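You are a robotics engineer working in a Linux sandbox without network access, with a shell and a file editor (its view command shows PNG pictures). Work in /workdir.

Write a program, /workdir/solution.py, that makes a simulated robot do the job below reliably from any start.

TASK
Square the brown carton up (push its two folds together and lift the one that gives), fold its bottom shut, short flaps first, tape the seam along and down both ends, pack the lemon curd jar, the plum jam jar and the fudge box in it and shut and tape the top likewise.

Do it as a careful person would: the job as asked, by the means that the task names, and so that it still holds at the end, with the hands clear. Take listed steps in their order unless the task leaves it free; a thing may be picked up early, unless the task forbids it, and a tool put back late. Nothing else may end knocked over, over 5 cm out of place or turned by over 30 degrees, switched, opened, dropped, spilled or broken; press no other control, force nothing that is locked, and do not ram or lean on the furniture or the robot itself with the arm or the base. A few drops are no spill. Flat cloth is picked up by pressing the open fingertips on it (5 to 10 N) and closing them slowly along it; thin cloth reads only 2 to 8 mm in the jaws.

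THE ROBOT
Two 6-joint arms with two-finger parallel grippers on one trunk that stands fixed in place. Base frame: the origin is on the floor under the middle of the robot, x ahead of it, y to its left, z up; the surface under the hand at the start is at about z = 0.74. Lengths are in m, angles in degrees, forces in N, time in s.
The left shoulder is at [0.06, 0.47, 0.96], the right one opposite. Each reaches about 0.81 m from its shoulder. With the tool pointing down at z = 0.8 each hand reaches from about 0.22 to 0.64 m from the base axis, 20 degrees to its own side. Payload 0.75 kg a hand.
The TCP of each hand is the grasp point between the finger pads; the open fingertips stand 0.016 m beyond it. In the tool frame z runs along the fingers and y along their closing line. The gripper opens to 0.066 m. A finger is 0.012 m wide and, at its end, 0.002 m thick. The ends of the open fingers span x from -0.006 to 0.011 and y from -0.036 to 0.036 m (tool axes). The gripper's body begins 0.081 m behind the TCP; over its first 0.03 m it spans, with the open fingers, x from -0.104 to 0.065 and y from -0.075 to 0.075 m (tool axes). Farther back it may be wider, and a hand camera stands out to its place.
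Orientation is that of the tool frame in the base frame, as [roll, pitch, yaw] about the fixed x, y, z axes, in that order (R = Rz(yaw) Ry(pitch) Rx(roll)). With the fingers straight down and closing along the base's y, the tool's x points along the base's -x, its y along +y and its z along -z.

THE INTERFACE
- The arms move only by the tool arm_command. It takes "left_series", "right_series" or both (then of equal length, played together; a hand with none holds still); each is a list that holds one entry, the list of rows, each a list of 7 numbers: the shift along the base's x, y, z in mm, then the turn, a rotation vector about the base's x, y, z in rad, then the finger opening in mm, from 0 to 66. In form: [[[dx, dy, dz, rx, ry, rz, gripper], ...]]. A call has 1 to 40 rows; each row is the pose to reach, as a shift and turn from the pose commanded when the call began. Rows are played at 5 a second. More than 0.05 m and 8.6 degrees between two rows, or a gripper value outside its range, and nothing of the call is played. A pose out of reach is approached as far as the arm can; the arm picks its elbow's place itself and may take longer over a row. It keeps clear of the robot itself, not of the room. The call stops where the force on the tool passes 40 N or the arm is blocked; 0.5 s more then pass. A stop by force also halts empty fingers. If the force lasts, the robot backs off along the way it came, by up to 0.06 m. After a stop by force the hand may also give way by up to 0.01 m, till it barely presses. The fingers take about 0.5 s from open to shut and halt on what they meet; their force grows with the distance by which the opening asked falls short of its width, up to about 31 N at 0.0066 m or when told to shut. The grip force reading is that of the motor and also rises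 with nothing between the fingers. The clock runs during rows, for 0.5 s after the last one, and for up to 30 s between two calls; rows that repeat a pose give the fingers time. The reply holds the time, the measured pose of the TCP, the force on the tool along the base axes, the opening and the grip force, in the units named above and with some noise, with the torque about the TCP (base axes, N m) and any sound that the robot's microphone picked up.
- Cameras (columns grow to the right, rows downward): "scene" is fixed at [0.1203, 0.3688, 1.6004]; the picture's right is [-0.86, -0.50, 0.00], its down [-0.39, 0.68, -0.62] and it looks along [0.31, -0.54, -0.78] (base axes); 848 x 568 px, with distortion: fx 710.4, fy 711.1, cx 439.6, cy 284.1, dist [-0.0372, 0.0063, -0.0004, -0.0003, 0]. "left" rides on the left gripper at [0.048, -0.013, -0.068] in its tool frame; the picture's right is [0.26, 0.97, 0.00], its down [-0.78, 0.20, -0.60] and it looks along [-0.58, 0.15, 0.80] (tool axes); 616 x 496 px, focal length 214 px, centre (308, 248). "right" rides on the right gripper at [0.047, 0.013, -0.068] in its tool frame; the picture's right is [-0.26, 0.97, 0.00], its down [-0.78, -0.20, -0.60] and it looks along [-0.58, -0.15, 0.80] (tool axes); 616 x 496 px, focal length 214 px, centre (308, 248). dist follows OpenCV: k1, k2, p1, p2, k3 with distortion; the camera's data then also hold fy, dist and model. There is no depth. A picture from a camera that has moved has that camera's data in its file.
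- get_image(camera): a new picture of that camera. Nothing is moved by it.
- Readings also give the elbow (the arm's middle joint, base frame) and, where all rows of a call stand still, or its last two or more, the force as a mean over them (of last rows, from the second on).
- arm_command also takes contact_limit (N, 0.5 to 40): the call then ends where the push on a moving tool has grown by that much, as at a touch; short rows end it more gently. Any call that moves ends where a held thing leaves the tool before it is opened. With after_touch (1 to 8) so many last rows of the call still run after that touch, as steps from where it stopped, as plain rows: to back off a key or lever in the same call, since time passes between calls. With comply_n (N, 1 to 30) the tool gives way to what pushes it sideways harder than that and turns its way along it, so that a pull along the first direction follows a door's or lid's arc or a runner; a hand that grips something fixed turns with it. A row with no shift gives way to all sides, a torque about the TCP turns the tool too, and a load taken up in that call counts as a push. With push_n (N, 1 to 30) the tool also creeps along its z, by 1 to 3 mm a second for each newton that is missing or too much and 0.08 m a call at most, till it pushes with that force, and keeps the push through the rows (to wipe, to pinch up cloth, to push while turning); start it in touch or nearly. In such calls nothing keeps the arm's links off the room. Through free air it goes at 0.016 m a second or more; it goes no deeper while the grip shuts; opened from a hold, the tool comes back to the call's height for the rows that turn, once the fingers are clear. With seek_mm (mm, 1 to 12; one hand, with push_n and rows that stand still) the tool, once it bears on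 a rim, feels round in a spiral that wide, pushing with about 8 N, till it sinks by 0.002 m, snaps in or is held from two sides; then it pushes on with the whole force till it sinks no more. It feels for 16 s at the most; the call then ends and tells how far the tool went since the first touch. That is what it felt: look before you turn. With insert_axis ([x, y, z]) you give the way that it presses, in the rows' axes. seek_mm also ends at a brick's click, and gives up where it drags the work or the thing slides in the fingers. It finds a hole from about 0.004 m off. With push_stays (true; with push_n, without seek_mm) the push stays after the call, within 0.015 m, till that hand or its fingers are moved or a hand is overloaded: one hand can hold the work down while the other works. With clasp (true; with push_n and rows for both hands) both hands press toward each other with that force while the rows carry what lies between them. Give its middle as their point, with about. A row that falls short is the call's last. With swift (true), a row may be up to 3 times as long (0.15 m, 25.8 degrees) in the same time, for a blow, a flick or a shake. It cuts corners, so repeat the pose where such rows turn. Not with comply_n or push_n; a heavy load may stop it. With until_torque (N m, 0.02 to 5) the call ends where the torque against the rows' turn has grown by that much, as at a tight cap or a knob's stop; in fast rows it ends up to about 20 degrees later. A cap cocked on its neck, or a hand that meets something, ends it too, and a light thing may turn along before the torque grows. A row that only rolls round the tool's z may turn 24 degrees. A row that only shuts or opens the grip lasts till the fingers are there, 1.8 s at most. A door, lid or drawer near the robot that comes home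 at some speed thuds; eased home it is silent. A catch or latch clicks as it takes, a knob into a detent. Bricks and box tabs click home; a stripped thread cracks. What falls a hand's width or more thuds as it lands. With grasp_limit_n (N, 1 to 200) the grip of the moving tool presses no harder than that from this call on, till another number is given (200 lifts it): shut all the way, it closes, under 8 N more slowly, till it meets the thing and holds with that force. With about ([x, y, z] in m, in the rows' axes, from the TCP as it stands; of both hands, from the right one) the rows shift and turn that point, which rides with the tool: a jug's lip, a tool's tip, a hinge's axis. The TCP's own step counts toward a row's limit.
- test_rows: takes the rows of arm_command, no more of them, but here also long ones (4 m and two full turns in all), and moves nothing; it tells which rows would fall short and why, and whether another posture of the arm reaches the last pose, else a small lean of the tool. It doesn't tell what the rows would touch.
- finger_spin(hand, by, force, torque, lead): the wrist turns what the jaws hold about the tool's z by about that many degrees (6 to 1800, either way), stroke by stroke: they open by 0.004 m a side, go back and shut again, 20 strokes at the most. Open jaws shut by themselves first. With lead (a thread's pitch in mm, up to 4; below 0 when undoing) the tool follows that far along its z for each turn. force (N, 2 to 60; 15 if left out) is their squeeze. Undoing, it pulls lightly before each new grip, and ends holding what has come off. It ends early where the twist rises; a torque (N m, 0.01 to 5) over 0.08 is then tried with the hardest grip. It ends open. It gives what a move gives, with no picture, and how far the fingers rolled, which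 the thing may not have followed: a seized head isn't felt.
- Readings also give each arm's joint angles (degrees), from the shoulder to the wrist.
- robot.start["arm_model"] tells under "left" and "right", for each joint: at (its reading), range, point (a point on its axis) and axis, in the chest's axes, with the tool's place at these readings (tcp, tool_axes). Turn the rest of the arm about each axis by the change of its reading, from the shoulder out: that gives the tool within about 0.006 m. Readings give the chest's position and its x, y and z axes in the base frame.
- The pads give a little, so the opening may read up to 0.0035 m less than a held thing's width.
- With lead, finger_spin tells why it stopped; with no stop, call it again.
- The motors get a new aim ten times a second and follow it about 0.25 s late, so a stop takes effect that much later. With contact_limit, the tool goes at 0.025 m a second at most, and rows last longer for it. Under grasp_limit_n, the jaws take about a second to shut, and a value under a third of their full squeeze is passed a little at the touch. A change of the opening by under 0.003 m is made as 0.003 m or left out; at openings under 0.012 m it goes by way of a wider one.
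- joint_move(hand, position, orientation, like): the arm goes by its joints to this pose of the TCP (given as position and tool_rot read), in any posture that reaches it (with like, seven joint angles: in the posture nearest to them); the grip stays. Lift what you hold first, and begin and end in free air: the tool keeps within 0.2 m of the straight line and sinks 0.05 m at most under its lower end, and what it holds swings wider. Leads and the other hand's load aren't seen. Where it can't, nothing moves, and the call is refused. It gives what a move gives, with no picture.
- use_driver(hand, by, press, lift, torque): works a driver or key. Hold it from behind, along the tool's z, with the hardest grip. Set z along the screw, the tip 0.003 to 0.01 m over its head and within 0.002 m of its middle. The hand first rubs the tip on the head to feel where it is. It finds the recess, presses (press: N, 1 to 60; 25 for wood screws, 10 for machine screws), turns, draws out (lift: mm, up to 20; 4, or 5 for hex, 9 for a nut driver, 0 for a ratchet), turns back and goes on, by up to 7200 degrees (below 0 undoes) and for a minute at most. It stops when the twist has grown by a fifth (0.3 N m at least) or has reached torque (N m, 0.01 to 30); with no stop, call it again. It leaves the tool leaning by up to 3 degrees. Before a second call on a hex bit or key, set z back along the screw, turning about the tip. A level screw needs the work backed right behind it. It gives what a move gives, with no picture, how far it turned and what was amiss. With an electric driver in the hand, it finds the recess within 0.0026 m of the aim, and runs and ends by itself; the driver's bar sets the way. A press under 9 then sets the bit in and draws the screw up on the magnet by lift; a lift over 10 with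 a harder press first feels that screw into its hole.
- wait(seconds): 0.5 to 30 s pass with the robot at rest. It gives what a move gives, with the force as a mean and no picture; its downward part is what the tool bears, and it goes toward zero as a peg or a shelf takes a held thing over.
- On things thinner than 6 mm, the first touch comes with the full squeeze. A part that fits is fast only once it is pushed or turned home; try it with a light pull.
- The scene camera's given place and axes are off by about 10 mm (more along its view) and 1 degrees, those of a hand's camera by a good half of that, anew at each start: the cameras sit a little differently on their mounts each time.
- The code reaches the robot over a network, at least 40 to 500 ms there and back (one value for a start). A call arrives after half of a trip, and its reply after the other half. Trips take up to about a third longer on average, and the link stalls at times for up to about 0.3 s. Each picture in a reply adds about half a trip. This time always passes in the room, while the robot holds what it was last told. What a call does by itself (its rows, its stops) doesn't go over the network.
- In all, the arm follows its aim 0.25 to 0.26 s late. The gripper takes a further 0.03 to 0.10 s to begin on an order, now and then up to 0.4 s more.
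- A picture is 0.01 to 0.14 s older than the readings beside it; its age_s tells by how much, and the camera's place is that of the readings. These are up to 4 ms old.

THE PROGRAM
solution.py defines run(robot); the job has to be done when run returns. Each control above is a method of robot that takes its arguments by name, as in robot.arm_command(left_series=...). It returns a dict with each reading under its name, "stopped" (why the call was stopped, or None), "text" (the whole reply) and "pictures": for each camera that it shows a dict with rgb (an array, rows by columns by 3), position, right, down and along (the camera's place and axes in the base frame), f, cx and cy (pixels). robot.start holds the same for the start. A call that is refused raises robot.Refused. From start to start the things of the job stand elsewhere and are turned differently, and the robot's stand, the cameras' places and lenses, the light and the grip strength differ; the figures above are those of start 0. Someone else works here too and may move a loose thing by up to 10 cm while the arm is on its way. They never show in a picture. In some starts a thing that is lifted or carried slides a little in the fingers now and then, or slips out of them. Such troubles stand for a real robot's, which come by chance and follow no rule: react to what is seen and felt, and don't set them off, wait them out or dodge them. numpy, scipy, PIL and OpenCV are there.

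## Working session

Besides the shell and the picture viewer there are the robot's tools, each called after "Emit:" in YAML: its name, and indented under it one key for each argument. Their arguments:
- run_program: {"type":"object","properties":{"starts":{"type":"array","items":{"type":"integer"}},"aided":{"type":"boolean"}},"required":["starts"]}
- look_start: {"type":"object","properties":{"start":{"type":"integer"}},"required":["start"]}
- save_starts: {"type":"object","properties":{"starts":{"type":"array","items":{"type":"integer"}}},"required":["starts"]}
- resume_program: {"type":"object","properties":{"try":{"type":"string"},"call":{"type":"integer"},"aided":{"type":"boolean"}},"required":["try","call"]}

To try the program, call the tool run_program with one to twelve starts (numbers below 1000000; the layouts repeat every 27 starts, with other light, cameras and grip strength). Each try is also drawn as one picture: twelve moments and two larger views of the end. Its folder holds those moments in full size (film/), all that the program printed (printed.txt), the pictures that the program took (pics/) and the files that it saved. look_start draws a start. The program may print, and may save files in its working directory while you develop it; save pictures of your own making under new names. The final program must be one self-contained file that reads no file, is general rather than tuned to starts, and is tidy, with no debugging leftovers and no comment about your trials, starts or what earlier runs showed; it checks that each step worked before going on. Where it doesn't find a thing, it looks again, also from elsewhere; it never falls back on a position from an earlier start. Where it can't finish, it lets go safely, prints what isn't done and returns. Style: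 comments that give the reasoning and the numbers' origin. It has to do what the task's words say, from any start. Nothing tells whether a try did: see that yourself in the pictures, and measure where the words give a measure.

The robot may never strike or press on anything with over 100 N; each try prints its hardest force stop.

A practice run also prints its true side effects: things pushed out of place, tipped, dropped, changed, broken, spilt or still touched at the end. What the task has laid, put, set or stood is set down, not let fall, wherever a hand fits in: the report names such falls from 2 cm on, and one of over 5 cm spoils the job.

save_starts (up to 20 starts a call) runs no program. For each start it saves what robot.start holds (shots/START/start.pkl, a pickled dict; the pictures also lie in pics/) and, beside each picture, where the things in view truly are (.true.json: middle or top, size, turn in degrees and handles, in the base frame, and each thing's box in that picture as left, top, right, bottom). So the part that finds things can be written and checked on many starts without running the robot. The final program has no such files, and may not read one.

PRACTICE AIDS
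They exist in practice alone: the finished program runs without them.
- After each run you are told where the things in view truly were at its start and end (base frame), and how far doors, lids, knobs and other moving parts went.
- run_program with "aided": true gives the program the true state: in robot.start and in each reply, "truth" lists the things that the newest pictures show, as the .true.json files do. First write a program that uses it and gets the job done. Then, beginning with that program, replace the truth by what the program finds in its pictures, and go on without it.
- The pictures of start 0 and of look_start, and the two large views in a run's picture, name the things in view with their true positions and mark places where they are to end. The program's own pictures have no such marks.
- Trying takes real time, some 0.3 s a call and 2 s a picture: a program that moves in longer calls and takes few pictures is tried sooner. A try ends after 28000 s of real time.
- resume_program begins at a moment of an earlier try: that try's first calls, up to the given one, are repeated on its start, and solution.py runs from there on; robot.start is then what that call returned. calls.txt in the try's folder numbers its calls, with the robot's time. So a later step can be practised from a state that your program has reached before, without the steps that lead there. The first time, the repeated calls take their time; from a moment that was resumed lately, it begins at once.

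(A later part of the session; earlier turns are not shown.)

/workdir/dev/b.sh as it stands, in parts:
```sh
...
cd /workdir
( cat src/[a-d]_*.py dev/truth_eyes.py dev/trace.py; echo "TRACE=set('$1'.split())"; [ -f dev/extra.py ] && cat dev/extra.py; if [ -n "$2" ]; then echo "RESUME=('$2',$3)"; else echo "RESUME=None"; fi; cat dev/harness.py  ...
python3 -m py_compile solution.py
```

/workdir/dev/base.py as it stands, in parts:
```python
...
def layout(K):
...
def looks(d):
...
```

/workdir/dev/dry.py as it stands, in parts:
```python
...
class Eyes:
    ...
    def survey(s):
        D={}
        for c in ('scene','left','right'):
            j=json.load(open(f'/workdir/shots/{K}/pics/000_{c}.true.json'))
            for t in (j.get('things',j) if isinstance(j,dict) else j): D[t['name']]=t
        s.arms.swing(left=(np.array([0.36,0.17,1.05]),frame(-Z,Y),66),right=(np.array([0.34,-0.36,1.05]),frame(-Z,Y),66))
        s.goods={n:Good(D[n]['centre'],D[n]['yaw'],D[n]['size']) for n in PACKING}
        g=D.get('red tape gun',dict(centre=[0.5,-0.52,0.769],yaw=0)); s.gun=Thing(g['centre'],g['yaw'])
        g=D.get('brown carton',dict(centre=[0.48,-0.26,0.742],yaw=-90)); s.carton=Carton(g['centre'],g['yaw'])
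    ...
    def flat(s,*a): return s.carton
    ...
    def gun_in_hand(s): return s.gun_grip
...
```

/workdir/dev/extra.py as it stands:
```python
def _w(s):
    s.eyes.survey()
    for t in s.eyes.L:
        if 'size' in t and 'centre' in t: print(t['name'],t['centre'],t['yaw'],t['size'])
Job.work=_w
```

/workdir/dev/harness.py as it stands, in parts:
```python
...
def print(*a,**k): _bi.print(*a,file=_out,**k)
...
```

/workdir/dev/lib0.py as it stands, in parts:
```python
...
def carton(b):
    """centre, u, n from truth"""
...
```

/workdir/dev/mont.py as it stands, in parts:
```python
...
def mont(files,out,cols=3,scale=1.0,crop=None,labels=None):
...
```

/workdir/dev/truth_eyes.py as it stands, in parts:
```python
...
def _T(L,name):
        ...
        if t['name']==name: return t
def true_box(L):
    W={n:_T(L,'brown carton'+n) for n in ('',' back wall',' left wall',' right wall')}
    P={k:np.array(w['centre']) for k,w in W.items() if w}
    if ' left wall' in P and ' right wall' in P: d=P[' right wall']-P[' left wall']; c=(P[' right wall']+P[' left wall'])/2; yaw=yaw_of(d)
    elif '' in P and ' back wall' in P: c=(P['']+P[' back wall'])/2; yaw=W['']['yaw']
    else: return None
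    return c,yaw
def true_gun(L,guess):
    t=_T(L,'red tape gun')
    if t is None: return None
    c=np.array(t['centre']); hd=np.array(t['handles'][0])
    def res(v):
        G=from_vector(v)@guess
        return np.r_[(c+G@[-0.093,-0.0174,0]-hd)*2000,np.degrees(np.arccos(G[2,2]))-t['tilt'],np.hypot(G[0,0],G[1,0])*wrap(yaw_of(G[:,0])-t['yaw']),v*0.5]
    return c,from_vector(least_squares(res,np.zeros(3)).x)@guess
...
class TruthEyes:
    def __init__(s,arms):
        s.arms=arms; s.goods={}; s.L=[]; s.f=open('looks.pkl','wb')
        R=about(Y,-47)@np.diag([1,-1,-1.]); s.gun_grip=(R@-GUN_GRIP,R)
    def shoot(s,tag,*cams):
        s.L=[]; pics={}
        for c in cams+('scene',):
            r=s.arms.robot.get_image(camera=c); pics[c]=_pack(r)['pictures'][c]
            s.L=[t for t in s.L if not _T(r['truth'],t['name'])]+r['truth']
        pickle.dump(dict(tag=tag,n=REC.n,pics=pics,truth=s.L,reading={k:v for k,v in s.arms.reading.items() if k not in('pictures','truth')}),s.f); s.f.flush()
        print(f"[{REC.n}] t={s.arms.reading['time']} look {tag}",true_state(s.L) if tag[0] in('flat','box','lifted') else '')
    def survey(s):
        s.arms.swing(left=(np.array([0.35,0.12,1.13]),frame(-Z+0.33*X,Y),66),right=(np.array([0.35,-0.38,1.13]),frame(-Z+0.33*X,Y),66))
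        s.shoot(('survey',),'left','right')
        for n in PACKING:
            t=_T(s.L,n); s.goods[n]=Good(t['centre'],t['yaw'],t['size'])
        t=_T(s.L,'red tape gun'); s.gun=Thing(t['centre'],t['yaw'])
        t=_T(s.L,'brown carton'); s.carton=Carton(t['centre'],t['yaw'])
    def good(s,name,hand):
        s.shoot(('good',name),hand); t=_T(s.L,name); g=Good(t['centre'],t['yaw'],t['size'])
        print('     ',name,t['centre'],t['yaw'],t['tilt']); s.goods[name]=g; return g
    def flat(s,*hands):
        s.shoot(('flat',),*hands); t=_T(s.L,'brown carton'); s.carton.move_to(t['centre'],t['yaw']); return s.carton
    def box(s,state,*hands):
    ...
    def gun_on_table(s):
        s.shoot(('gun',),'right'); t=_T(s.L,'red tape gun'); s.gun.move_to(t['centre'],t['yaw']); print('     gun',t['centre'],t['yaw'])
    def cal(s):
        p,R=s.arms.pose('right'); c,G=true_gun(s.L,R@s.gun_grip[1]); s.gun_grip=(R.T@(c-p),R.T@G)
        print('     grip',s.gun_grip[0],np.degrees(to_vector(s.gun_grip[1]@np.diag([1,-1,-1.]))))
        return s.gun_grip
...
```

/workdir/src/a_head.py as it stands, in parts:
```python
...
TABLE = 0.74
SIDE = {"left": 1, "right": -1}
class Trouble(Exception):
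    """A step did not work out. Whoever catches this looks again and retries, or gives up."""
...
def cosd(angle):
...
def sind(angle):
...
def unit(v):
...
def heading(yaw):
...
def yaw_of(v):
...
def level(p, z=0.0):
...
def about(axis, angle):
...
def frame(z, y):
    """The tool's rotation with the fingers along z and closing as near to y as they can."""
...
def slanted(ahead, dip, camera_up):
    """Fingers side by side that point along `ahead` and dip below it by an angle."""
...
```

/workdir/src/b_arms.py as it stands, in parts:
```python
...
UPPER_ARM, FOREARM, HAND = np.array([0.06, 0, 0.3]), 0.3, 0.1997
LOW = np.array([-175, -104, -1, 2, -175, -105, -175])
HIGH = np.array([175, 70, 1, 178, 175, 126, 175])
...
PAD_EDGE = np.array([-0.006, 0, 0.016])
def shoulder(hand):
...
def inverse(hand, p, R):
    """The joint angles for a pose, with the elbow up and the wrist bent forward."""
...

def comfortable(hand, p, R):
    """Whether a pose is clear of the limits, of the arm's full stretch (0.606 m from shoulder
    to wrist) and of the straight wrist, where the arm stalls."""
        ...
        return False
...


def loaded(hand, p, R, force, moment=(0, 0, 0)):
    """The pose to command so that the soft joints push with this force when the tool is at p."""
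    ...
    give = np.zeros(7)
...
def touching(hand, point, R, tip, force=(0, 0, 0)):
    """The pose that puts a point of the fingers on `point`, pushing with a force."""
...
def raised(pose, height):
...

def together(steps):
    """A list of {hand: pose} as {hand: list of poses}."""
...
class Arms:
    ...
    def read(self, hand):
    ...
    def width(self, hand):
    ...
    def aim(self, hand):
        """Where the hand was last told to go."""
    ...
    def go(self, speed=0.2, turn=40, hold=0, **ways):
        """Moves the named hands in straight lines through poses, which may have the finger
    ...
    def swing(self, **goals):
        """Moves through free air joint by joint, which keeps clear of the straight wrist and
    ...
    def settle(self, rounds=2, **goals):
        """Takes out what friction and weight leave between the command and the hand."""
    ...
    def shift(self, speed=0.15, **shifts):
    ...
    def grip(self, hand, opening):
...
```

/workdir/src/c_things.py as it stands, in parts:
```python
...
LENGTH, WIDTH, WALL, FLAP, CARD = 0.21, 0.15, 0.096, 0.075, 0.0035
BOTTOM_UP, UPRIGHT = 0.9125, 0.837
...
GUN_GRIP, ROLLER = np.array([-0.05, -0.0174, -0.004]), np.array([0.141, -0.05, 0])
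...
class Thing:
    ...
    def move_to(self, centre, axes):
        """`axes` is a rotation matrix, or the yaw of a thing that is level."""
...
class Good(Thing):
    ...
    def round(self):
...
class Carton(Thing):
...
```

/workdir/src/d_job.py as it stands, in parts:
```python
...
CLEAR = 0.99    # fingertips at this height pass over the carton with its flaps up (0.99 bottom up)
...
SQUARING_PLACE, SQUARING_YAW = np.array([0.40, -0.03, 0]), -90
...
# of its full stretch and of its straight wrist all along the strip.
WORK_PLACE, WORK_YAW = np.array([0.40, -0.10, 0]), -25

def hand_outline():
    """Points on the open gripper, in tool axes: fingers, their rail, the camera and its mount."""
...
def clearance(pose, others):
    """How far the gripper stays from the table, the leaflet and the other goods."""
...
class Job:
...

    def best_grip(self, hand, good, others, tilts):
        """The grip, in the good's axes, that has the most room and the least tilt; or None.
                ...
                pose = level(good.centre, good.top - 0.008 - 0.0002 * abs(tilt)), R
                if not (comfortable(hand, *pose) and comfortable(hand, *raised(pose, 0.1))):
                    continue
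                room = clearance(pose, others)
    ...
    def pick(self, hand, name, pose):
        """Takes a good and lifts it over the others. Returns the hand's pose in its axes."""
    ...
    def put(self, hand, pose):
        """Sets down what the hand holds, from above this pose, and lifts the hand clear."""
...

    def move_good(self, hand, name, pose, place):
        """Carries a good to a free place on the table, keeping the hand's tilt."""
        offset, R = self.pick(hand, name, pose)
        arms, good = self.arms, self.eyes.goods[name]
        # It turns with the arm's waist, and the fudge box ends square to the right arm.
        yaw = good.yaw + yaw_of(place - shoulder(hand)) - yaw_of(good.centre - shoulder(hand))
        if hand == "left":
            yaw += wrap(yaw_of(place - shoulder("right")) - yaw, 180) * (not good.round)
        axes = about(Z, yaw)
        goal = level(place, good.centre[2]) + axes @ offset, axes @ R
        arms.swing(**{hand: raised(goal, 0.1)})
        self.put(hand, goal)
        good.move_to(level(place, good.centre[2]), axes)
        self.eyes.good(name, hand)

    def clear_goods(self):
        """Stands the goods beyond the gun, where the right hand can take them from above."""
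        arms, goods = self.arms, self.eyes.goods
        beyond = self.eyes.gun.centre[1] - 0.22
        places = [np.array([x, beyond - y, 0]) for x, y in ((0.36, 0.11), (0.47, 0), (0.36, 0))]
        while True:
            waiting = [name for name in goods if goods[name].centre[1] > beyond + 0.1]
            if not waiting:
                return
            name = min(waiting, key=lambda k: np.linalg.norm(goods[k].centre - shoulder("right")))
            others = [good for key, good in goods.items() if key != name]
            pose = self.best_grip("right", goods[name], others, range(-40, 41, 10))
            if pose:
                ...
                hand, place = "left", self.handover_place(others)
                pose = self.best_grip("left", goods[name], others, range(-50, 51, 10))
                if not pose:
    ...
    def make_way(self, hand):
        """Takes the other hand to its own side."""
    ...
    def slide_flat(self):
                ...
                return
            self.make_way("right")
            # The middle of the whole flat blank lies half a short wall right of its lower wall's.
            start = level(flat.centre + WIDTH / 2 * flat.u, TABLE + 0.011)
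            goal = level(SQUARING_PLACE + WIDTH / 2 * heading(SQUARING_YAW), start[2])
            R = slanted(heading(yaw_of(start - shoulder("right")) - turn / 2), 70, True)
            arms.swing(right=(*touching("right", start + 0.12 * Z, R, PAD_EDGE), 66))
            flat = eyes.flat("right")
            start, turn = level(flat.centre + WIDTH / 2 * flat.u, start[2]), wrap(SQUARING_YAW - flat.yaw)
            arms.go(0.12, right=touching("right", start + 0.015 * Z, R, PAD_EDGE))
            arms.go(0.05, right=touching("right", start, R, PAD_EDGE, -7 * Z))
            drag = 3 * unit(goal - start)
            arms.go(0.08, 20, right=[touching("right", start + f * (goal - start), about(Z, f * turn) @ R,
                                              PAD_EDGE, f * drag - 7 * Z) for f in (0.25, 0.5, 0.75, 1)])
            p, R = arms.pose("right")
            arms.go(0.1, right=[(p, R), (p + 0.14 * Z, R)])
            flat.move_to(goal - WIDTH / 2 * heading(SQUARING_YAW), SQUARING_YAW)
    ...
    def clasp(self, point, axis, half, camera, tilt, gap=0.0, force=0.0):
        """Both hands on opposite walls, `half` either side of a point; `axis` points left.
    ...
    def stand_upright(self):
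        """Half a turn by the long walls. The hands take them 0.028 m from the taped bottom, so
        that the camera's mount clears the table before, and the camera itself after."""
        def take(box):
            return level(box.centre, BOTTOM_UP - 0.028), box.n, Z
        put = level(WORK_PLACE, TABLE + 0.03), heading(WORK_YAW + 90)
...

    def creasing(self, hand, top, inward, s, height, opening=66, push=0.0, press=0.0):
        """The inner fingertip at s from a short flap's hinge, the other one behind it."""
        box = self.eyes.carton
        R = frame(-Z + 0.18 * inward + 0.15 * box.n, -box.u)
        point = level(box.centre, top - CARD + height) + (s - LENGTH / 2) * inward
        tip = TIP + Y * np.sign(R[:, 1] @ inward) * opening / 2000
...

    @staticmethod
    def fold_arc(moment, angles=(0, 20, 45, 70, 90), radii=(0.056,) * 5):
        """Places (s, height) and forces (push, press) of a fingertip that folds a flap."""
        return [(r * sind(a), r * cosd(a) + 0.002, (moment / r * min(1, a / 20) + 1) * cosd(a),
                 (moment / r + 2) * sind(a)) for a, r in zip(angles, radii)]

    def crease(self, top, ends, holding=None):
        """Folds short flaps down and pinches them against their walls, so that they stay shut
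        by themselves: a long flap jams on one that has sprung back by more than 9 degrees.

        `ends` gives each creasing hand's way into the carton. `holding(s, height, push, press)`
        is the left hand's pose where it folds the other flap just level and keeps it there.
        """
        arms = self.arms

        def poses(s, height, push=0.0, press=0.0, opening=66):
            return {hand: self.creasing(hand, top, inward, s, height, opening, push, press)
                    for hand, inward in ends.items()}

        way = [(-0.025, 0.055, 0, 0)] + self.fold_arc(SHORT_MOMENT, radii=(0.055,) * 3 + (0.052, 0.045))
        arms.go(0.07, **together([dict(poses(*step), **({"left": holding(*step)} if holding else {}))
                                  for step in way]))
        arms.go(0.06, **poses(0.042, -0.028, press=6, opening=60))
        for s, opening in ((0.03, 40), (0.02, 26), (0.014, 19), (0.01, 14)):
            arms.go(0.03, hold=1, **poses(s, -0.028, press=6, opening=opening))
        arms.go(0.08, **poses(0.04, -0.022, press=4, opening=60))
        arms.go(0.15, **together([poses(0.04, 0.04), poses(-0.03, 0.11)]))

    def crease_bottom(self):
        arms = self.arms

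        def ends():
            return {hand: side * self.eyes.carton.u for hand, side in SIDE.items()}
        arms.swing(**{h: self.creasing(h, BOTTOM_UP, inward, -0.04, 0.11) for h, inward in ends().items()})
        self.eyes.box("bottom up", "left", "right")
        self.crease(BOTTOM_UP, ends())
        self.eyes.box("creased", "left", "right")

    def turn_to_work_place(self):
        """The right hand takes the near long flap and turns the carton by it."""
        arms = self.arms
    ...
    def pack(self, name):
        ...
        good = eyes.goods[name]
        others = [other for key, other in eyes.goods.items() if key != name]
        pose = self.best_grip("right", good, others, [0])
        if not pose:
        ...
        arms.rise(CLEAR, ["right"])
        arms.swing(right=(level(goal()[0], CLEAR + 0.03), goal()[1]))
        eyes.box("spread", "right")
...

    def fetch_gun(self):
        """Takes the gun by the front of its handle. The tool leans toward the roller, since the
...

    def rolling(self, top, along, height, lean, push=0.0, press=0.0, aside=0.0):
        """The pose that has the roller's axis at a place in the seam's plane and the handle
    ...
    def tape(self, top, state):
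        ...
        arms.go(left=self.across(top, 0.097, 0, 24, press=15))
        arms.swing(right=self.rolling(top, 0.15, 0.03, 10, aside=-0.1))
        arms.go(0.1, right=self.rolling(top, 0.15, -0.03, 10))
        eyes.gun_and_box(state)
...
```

```bash
cd /workdir; python3 - <<'E'
s=open('src/b_arms.py').read()
old=s[s.index("def comfortable("):s.index("def loaded(")]
new='''def comfort(hand, *poses):
    """The least margin of these poses, up to 30: in degrees from the joints' limits and from
    the straight wrist, where the arm stalls, and in steps of 2 mm from the arm's full stretch
    (0.606 m from shoulder to wrist). A margin of 10 is enough to work with."""
    margins = [30]
    for p, R, *_ in poses:
        margins.append((0.605 - np.linalg.norm(p - HAND * R[:, 2] - shoulder(hand))) / 0.002)
        if margins[-1] > 0:
            q = inverse(hand, p, R)
            margins += [q[5] - 8, *np.delete(np.minimum(q - LOW, HIGH - q), 2)]
    return min(margins)


'''
s=s.replace(old,new)
s=s.replace('''def together(steps):''','''def swung(hand, pose, yaw):
    """The pose turned with the arm's waist, until the arm points at this yaw."""
    turn = about(Z, yaw - yaw_of(pose[0] - HAND * pose[1][:, 2] - shoulder(hand)))
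    return shoulder(hand) + turn @ (pose[0] - shoulder(hand)), turn @ pose[1]


def together(steps):''')
open('src/b_arms.py','w').write(s)

s=open('src/d_job.py').read()
s=s.replace('''                if not (comfortable(hand, *pose) and comfortable(hand, *raised(pose, 0.1))):
                    continue''','''                if comfort(hand, pose, raised(pose, 0.05), raised(pose, 0.1)) < 10:
                    continue''')
old=s[s.index("    def move_good("):s.index("    def clear_goods(")]
new='''    def move_good(self, hand, name, pose, place):
        """Carries a good to a free place on the table, keeping the hand's tilt. It is turned as
        suits this arm there and, after the left hand, the right one that takes it next."""
        arms, good = self.arms, self.eyes.goods[name]
        others = self.others(name)
        offset, R = good.axes.T @ (pose[0] - good.centre), good.axes.T @ pose[1]

        def goal(there):
            return there.centre + there.axes @ offset, there.axes @ R

        def score(there):
            poses = [raised(goal(there), height) for height in (0, 0.05, 0.1)]
            room = min(comfort(hand, *poses), 1000 * clearance(poses[0], others), 20)
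            if room < 8 or hand == "left" and not self.best_grip("right", there, others):
                return room - 100
            return room - np.abs(inverse(hand, *poses[0]) - inverse(hand, *pose))[4:].sum() / 30
        there = max((Good(level(place, good.centre[2]), yaw, good.size) for yaw in range(0, 360, 15)), key=score)
        offset, R = self.pick(hand, name, pose)
        arms.swing(**{hand: raised(goal(there), 0.1)})
        self.put(hand, goal(there))
        self.eyes.goods[name] = there
        self.eyes.good(name, hand)

    def others(self, name):
        return [good for key, good in self.eyes.goods.items() if key != name]

'''
s=s.replace(old,new)
s=s.replace("def best_grip(self, hand, good, others, tilts):","def best_grip(self, hand, good, others, tilts=range(-50, 51, 10)):")
s=s.replace("""            others = [good for key, good in goods.items() if key != name]
            pose = self.best_grip("right", goods[name], others, range(-40, 41, 10))""","""            others = self.others(name)
            pose = self.best_grip("right", goods[name], others)""")
s=s.replace("""self.best_grip("left", goods[name], others, range(-50, 51, 10))""","""self.best_grip("left", goods[name], others)""")
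s=s.replace("""        others = [other for key, other in eyes.goods.items() if key != name]
        pose = self.best_grip("right", good, others, [0])""","""        pose = self.best_grip("right", good, self.others(name), [0])""")
old=s[s.index("            self.make_way(\"right\")\n            # The middle of the whole flat"):s.index("            p, R = arms.pose(\"right\")\n            arms.go(0.1, right=[(p, R)")]
new='''            self.make_way("right")
            # The middle of the whole flat blank lies half a short wall right of its lower wall's.
            start = level(flat.centre + WIDTH / 2 * flat.u, TABLE + 0.011)
            goal = level(SQUARING_PLACE + WIDTH / 2 * heading(SQUARING_YAW), start[2])
            R = max((slanted(heading(yaw), 70, True) for yaw in range(0, 360, 15)), key=lambda R: comfort(
                "right", (start, R), (start + 0.14 * Z, R), (goal + 0.14 * Z, about(Z, turn) @ R)))
            arms.swing(right=(*touching("right", start + 0.12 * Z, R, PAD_EDGE), 66))
            arms.go(0.12, right=touching("right", start + 0.015 * Z, R, PAD_EDGE))
            arms.go(0.05, right=touching("right", start, R, PAD_EDGE, -7 * Z))
            # It leaves the gun's side before it turns much.
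            drag = 3 * unit(goal - start)
            arms.go(0.08, 20, right=[touching("right", start + f * (goal - start), about(Z, f * f * turn) @ R,
                                              PAD_EDGE, f * drag - 7 * Z) for f in (0.25, 0.5, 0.75, 1)])
'''
s=s.replace(old,new)
s=s.replace("np.array([0.40, -0.10, 0]), -25","np.array([0.39, -0.09, 0]), -25")
s=s.replace("""    def creasing(self, hand, top, inward, s, height, opening=66, push=0.0, press=0.0):
        \"\"\"The inner fingertip at s from a short flap's hinge, the other one behind it.\"\"\"
        box = self.eyes.carton
        R = frame(-Z + 0.18 * inward + 0.15 * box.n, -box.u)""","""    def creasing(self, hand, top, inward, s, height, opening=66, push=0.0, press=0.0):
        \"\"\"The inner fingertip at s from a short flap's hinge, the other one behind it. The tool
        leans along the hinge as far as the arm needs to reach.\"\"\"
        box = self.eyes.carton
        R = frame(-Z + 0.18 * inward + (0.15 if top == BOTTOM_UP else 0.55) * box.n, -box.u)""")
s=s.replace("level(goal()[0], CLEAR + 0.03)","level(goal()[0], CLEAR)")
old=s[s.index("    def fetch_gun("):s.index("    def rolling(")]
new='''    @staticmethod
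    def gun_pose(gun, lean, skew):
        axes = about(Z, gun.yaw + skew)
        return gun.centre + gun.axes @ GUN_GRIP, axes @ frame(X * sind(lean) - Z * cosd(lean), -Y)

    def gun_way(self):
        """How far the tool leans toward the roller, and is turned off the handle's line.

        Lifted, the gun's weight turns it in the pads until it hangs 47 degrees from the fingers.
        So they lean as near to that as the wrist and the camera's mount (40 degrees) allow.
        """
        def score(way):
            pose = self.gun_pose(self.eyes.gun, *way)
            return min(comfort("right", pose, raised(pose, 0.04)), 12) + way[0] / 10 - abs(way[1]) / 3
        return max(((lean, skew) for lean in range(10, 41, 5) for skew in (0, -5, 5, -10, 10)), key=score)

    def over_gun(self, pose, height):
        """A pose above the gun, with the wrist on the same side of straight as for the grip."""
        def tipped(angle):
            return pose[0] + height * Z, about(self.eyes.gun.n, angle) @ pose[1]
        return tipped(max(range(0, 31, 5), key=lambda a: min(comfort("right", tipped(a)), 12) - a / 100))

    def fetch_gun(self):
        """Takes the gun by the front of its handle."""
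        arms, eyes = self.arms, self.eyes
        arms.swing(right=(*self.over_gun(self.gun_pose(eyes.gun, *self.gun_way()), 0.15), 56))
        eyes.gun_on_table()
        way = self.gun_way()
        arms.swing(right=raised(self.gun_pose(eyes.gun, *way), 0.04))
        eyes.gun_on_table()
        pose = self.gun_pose(eyes.gun, *way)
        arms.settle(right=raised(pose, 0.035))
        arms.shift(0.08, right=-0.035 * Z)
        arms.settle(1, right=pose)
        arms.grip("right", 0)
        if not 17 < arms.width("right") < 28:
            raise Trouble("the fingers missed the gun's handle")
        arms.go(0.1, right=raised(pose, 0.04))
        arms.swing(right=self.over_gun(pose, 0.28))
        eyes.gun_in_hand()

    def return_gun(self):
        """Lays the gun down as it was taken: the roller first, then the handle."""
        arms, eyes = self.arms, self.eyes
        pose = self.gun_pose(eyes.gun, *self.gun_way())
        arms.swing(right=swung("right", arms.aim("right"), yaw_of(pose[0] - shoulder("right"))))
        arms.swing(right=self.over_gun(pose, 0.28))
        arms.swing(right=raised(pose, 0.04))
        arms.shift(0.04, right=-0.046 * Z)
        arms.grip("right", 50)
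        arms.shift(0.1, right=0.046 * Z)
        arms.swing(right=self.over_gun(pose, 0.15))
        eyes.gun_on_table()

'''
s=s.replace(old,new)
s=s.replace("""        arms.swing(right=self.rolling(top, 0.15, 0.03, 10, aside=-0.1))
""","""        # The gun is turned to its work out on the right, where it meets nothing.
        beside = self.rolling(top, 0.15, 0.03, 10, aside=-0.1)
        arms.swing(right=swung("right", beside, -10))
        arms.swing(right=beside)
""")
open('src/d_job.py','w').write(s)
s=open('dev/dry.py').read()
s=s.replace("        s.arms.swing(left=(np.array([0.36,0.17,1.05]),frame(-Z,Y),66),right=(np.array([0.34,-0.36,1.05]),frame(-Z,Y),66))","""        for f in glob.glob(f'/workdir/runs/054_start{K}/looks.pkl'):
            for t in pickle.load(open(f,'rb'))['truth']: D[t['name']]=t
        s.arms.swing(left=(np.array([0.35,0.12,1.13]),frame(-Z+0.17*X,Y),66),right=(np.array([0.35,-0.38,1.13]),frame(-Z+0.17*X,Y),66))""")
open('dev/dry.py','w').write(s)
E
python3 dev/dry.py all 11
```

```text
  ! right [('shut_long_flaps', 730), ('shut_bottom', 758)] arms.go(0.08, right=[self.straddling(top, along, *step) for  reach 0.320 q [ 46   7   0 128  55  15  21] p [ 0.33 -0.13  0.88]
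  ! right [('shut_long_flaps', 738), ('shut_bottom', 758)] arms.go(right=[self.straddling(top, along, 0.02, 0.03), self reach 0.311 q [ 45   2   0 129  51  17  25] p [ 0.32 -0.15  0.9 ]
  ! right [('turn_over', 620), ('stand_upright', 639)] arms.go(0.1, **together(way)) reach 0.275 q [  34   31    0  137  143   46 -172] p [ 0.35 -0.17  0.78]
  ! left [('turn_over', 621), ('stand_upright', 639)] arms.go(0.04, **self.clasp(put[0] - 0.008 * Z, goal, half, c reach 0.555 q [  39   64    0   59   65   63 -114] p [ 0.41 -0.02  0.76]
  ! right [('turn_over', 621), ('stand_upright', 639)] arms.go(0.04, **self.clasp(put[0] - 0.008 * Z, goal, half, c reach 0.282 q [  34   36    0  136  145   50 -175] p [ 0.35 -0.17  0.76]
  ! right [('turn_over', 622), ('stand_upright', 639)] arms.go(0.05, **self.clasp(put[0] + 0.005 * Z, goal, half, c reach 0.252 q [  30   33    0  142  142   51 -176] p [ 0.34 -0.2   0.77]
  ! right [('turn_over', 623), ('stand_upright', 639)] arms.go(0.15, **self.clasp(level(put[0], CLEAR), goal, half, reach 0.241 q [  29   26    0  144  139   47 -172] p [ 0.34 -0.21  0.79]
  ! right [('shut_long_flaps', 730), ('shut_top', 798)] arms.go(0.08, right=[self.straddling(top, along, *step) for  reach 0.333 q [ 36  22   0 125  95  18 -29] p [ 0.38 -0.16  0.81]
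11 calls 272 time 647
    ('work', 'left') reach 0.568 q6 75 margin 22 low 0.922
    ('work', 'right') reach 0.520 q6 48 margin 15 low 0.917
    ('clear_goods', 'left') reach 0.566 q6 24 margin 13 low 0.775
    ('clear_goods', 'right') reach 0.575 q6 26 margin 12 low 0.764
    ('slide_flat', 'right') reach 0.504 q6 33 margin 25 low 0.758
    ('square_up', 'left') reach 0.435 q6 32 margin 27 low 0.722
    ('square_up', 'right') reach 0.479 q6 36 margin 29 low 0.722
    ('stand_bottom_up', 'left') reach 0.448 q6 42 margin 34 low 0.800
    ('stand_bottom_up', 'right') reach 0.423 q6 61 margin 16 low 0.765
    ('crease_bottom', 'left') reach 0.556 q6 53 margin 28 low 0.868
    ('crease_bottom', 'right') reach 0.449 q6 47 margin 27 low 0.873
    ('turn_to_work_place', 'left') reach 0.528 q6 58 margin 49 low 1.008
    ('turn_to_work_place', 'right') reach 0.537 q6 70 margin 36 low 0.938
    ('shut_bottom', 'left') reach 0.533 q6 49 margin 19 low 0.801
    ('shut_bottom', 'right') reach 0.496 q6 15 margin 41 low 0.863
    ('fetch_gun', 'right') reach 0.469 q6 22 margin 7 low 0.763
    ('tape', 'left') reach 0.534 q6 59 margin 11 low 0.727
    ('tape', 'right') reach 0.525 q6 25 margin 12 low 0.827
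    ('return_gun', 'right') reach 0.469 q6 21 margin 7 low 0.757
    ('stand_upright', 'left') reach 0.557 q6 63 margin 6 low 0.745
    ('stand_upright', 'right') reach 0.408 q6 32 margin -1 low 0.746
    ('spread_long_flaps', 'left') reach 0.552 q6 29 margin 30 low 0.783
    ('spread_long_flaps', 'right') reach 0.410 q6 24 margin 38 low 0.814
    ('pack', 'left') reach 0.487 q6 51 margin 42 low 0.970
    ('pack', 'right') reach 0.577 q6 42 margin 21 low 0.758
    ('shut_top', 'left') reach 0.570 q6 56 margin 11 low 0.727
    ('shut_top', 'right') reach 0.553 q6 18 margin 30 low 0.787
```

```bash
cd /workdir; python3 - <<'E'
exec(open('/workdir/dev/base.py').read())
J=Job.__new__(Job)
for yaw in (-25,-15,-35):
  for roll in (0,10,-10,20,-20):
    n=heading(yaw+90); o=f'{yaw} {roll}: '
    for pt,ang,tilt in ((level(WORK_PLACE,BOTTOM_UP-0.028),0,7),(level(WORK_PLACE,0.95),-90,7),(level(WORK_PLACE,0.95),-180,7),(level(WORK_PLACE,0.77),-180,35)):
        P=J.clasp(pt,n,WIDTH/2+CARD,about(n,roll+ang)@Z,tilt,force=6)['right']
        o+=f" {np.round(inverse('right',*P))[4:]} low {(P[0]+hand_outline()@P[1].T)[6:,2].min():.3f}"
    print(o)
E
```

```text
-25 0:  [144.  96.   1.] low 0.759 [131.  76. -75.] low 0.876 [ 140.   64. -165.] low 0.896 [ 144.   47. -172.] low 0.766
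-25 10:  [146.  96.  11.] low 0.756 [132.  78. -65.] low 0.872 [ 138.   65. -154.] low 0.892 [ 131.   48. -157.] low 0.761
-25 -10:  [142.  95.  -9.] low 0.756 [131.  74. -84.] low 0.873 [ 142.   64. -175.] low 0.892 [157.  48. 172.] low 0.761
-25 20:  [148.  96.  21.] low 0.757 [133.  79. -56.] low 0.870 [ 136.   65. -143.] low 0.889 [ 120.   51. -142.] low 0.756
-25 -20:  [140.  95. -19.] low 0.757 [131.  73. -93.] low 0.873 [144.  64. 173.] low 0.889 [169.  52. 157.] low 0.756
-15 0:  [126.  92.   6.] low 0.759 [114.  79. -67.] low 0.876 [ 120.   68. -156.] low 0.896 [ 121.   47. -164.] low 0.766
-15 10:  [128.  92.  16.] low 0.756 [115.  80. -58.] low 0.872 [ 118.   69. -145.] low 0.891 [ 110.   49. -148.] low 0.761
-15 -10:  [125.  92.  -3.] low 0.756 [114.  77. -76.] low 0.873 [ 121.   68. -167.] low 0.891 [134.  47. 179.] low 0.761
-15 20:  [129.  92.  26.] low 0.757 [116.  81. -49.] low 0.870 [ 117.   69. -135.] low 0.889 [ 101.   52. -134.] low 0.755
-15 -20:  [123.  91. -12.] low 0.757 [114.  76. -86.] low 0.873 [ 123.   67. -178.] low 0.889 [147.  50. 162.] low 0.756
-35 0:  [166. 100.  -1.] low 0.760 [153.  75. -82.] low 0.876 [ 164.   62. -174.] low 0.897 [ 166.   48. -178.] low 0.767
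-35 10:  [168. 100.   9.] low 0.756 [153.  77. -73.] low 0.872 [ 162.   62. -163.] low 0.892 [ 154.   49. -163.] low 0.762
-35 -10:  [164.  99. -11.] low 0.756 [153.  73. -92.] low 0.874 [166.  62. 175.] low 0.892 [179.  49. 168.] low 0.762
-35 20:  [170.  99.  20.] low 0.757 [154.  78. -63.] low 0.870 [ 159.   63. -152.] low 0.890 [ 142.   51. -150.] low 0.757
-35 -20:  [162.  98. -21.] low 0.757 [ 153.   71. -101.] low 0.873 [169.  62. 164.] low 0.890 [-169.   52.  155.] low 0.757
```

```bash
cd /workdir; rm dev/extra.py; python3 - <<'E'
s=open('src/d_job.py').read()
s=s.replace('''that the camera's mount clears the table before, and the camera itself after."""
        def take(box):
            return level(box.centre, BOTTOM_UP - 0.028), box.n, Z''','''that the camera's mount clears the table before, and the camera itself after. The right
        wrist starts 12 degrees back, so as to end short of its limit."""
        def take(box):
            return level(box.centre, BOTTOM_UP - 0.028), box.n, about(box.n, 12) @ Z''')
open('src/d_job.py','w').write(s)
s=open('dev/truth_eyes.py').read()
s=s.replace("frame(-Z+0.33*X,Y)","frame(-Z+0.15*X,Y)")
old=s[s.index("def true_box("):s.index("def true_gun(")]
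new='''def true_box(L):
    t=_T(L,'brown carton inside'); W={n:_T(L,'brown carton'+n) for n in ('',' back wall',' left wall',' right wall')}
    P={k:np.array(w['centre']) for k,w in W.items() if w}
    if ' left wall' in P and ' right wall' in P: d=P[' right wall']-P[' left wall']; c=(P[' right wall']+P[' left wall'])/2; yaw=yaw_of(d)
    elif '' in P and ' back wall' in P: c=(P['']+P[' back wall'])/2; yaw=W['']['yaw']
    elif t: c=np.array(t['top']); yaw=t['yaw']
    else: return None
    return c,yaw
def true_flat(L):
    t=_T(L,'brown carton')
    if t: return np.array(t['centre']),t['yaw']
    t=_T(L,'brown carton inside'); return level(np.array(t['top'])+0.042*heading(t['yaw']+90),0.742),t['yaw']
'''
s=s.replace(old,new)
s=s.replace("s.L=[]; s.f=open","s.L=[]; s.old=list(arms.robot.start['truth']); s.f=open")
s=s.replace("""        print(f"[{REC.n}] t=""","""        s.old=[t for t in s.old if not _T(s.L,t['name'])]+s.L
        print(f"[{REC.n}] t=""")
s=s.replace("t=_T(s.L,n); s.goods[n]","t=_T(s.old,n); s.goods[n]")
s=s.replace("t=_T(s.L,'red tape gun'); s.gun=","t=_T(s.old,'red tape gun'); s.gun=")
s=s.replace("t=_T(s.L,'brown carton'); s.carton=Carton(t['centre'],t['yaw'])","s.carton=Carton(*true_flat(s.L))")
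s=s.replace("""hand); t=_T(s.L,name); g=""","""hand); t=_T(s.L,name)
        if not t: print('      (no truth)'); return s.goods[name]
        g=""")
s=s.replace("t=_T(s.L,'brown carton'); s.carton.move_to(t['centre'],t['yaw']); return","s.carton.move_to(*true_flat(s.L)); return")
s=s.replace("t=_T(s.L,'red tape gun'); s.gun.move_to(t['centre'],t['yaw']); print('     gun',t['centre'],t['yaw'])","""t=_T(s.L,'red tape gun')
        if t: s.gun.move_to(t['centre'],t['yaw']); print('     gun',t['centre'],t['yaw'],t['tilt'])
        else: print('      (no truth)')""")
s=s.replace("p,R=s.arms.pose('right'); c,G=true_gun","""if not _T(s.L,'red tape gun'): print('      (no truth)'); return s.gun_grip
        p,R=s.arms.pose('right'); c,G=true_gun""")
open('dev/truth_eyes.py','w').write(s)
E
python3 dev/dry.py first $(seq 0 26) 2>&1 | cut -c1-200
```

```text
0 calls 64 time 133
1 calls 64 time 141
2 calls 52 time 114
3 calls 40 time 93
4 TROUBLE the left hand cannot reach [0.47 0.   0.9 ] ['<module>', 'clear_goods', 'move_good', 'swing', 'inverse']
4 calls 19 time 38
5 calls 52 time 116
6 calls 52 time 112
7 calls 64 time 135
8 TROUBLE no hand can take the fudge box ['<module>', 'clear_goods']
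8 calls 24 time 55
9 calls 52 time 113
10 TROUBLE the left hand cannot reach [0.47 0.   0.87] ['<module>', 'clear_goods', 'move_good', 'swing', 'inverse']
10 calls 19 time 40
11 calls 64 time 143
12 calls 63 time 133
13 calls 64 time 142
14 calls 64 time 143
15 calls 64 time 136
16 TROUBLE no hand can take the lemon curd jar ['<module>', 'clear_goods']
16 calls 24 time 48
17 calls 64 time 133
18 TROUBLE no hand can take the plum jam jar ['<module>', 'clear_goods']
18 calls 36 time 79
19 calls 52 time 115
20 calls 52 time 115
21 TROUBLE no hand can take the plum jam jar ['<module>', 'clear_goods']
21 calls 36 time 74
22 calls 64 time 140
23 calls 64 time 135
24 calls 52 time 111
25 TROUBLE no hand can take the plum jam jar ['<module>', 'clear_goods']
25 calls 24 time 54
26 TROUBLE no hand can take the fudge box ['<module>', 'clear_goods']
26 calls 47 time 92
```

```bash
cd /workdir; cat > dev/plan.py <<'E'
exec(open('/workdir/dev/base.py').read())
sys.path.insert(0,'/workdir/dev'); from mont import mont
def draw(K):
    D=layout(K)
    for f in glob.glob(f'/workdir/runs/054_start{K}/looks.pkl'):
        for t in pickle.load(open(f,'rb'))['truth']: D[t['name']]=t
    im=np.full((230,380,3),255,np.uint8); S=330
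    px=lambda p:(int((0.35-p[1])*S),int((0.85-p[0])*S))
    def rect(c,yaw,a,b,col): cv2.fillPoly(im,[np.array([px(np.array(c)+i*a/2*heading(yaw)+j*b/2*heading(yaw+90)) for i,j in((1,1),(1,-1),(-1,-1),(-1,1))])],col)
    t=D['brown carton inside']; c=np.array(t['top'])+0.042*heading(t['yaw']+90)+0.075*heading(t['yaw']); rect(c,t['yaw'],0.365,0.25,(110,160,200))
    for n,col in(('lemon curd jar',(0,200,230)),('plum jam jar',(100,0,100))): cv2.circle(im,px(D[n]['centre']),int(0.0265*S),col,-1)
    t=D['fudge box']; rect(t['centre'],t['yaw'],0.09,0.05,(150,150,0))
    t=D.get('red tape gun')
    if t: rect(t['centre'],t['yaw'],0.3,0.06,(0,0,220))
    for h in SIDE:
        for r in (0.56,0.70): cv2.circle(im,px(shoulder(h)),int(r*S),(150,150,150) if r>0.6 else (0,0,0),1)
    cv2.putText(im,str(K),(5,220),0,0.7,(0,0,0),2); cv2.rectangle(im,(0,0),(379,229),(0,0,0)); return im
mont([draw(K) for K in range(27)],'v/a.png',4,1,labels=['']*27)
E
python3 dev/plan.py
```

```text
(no output)
```

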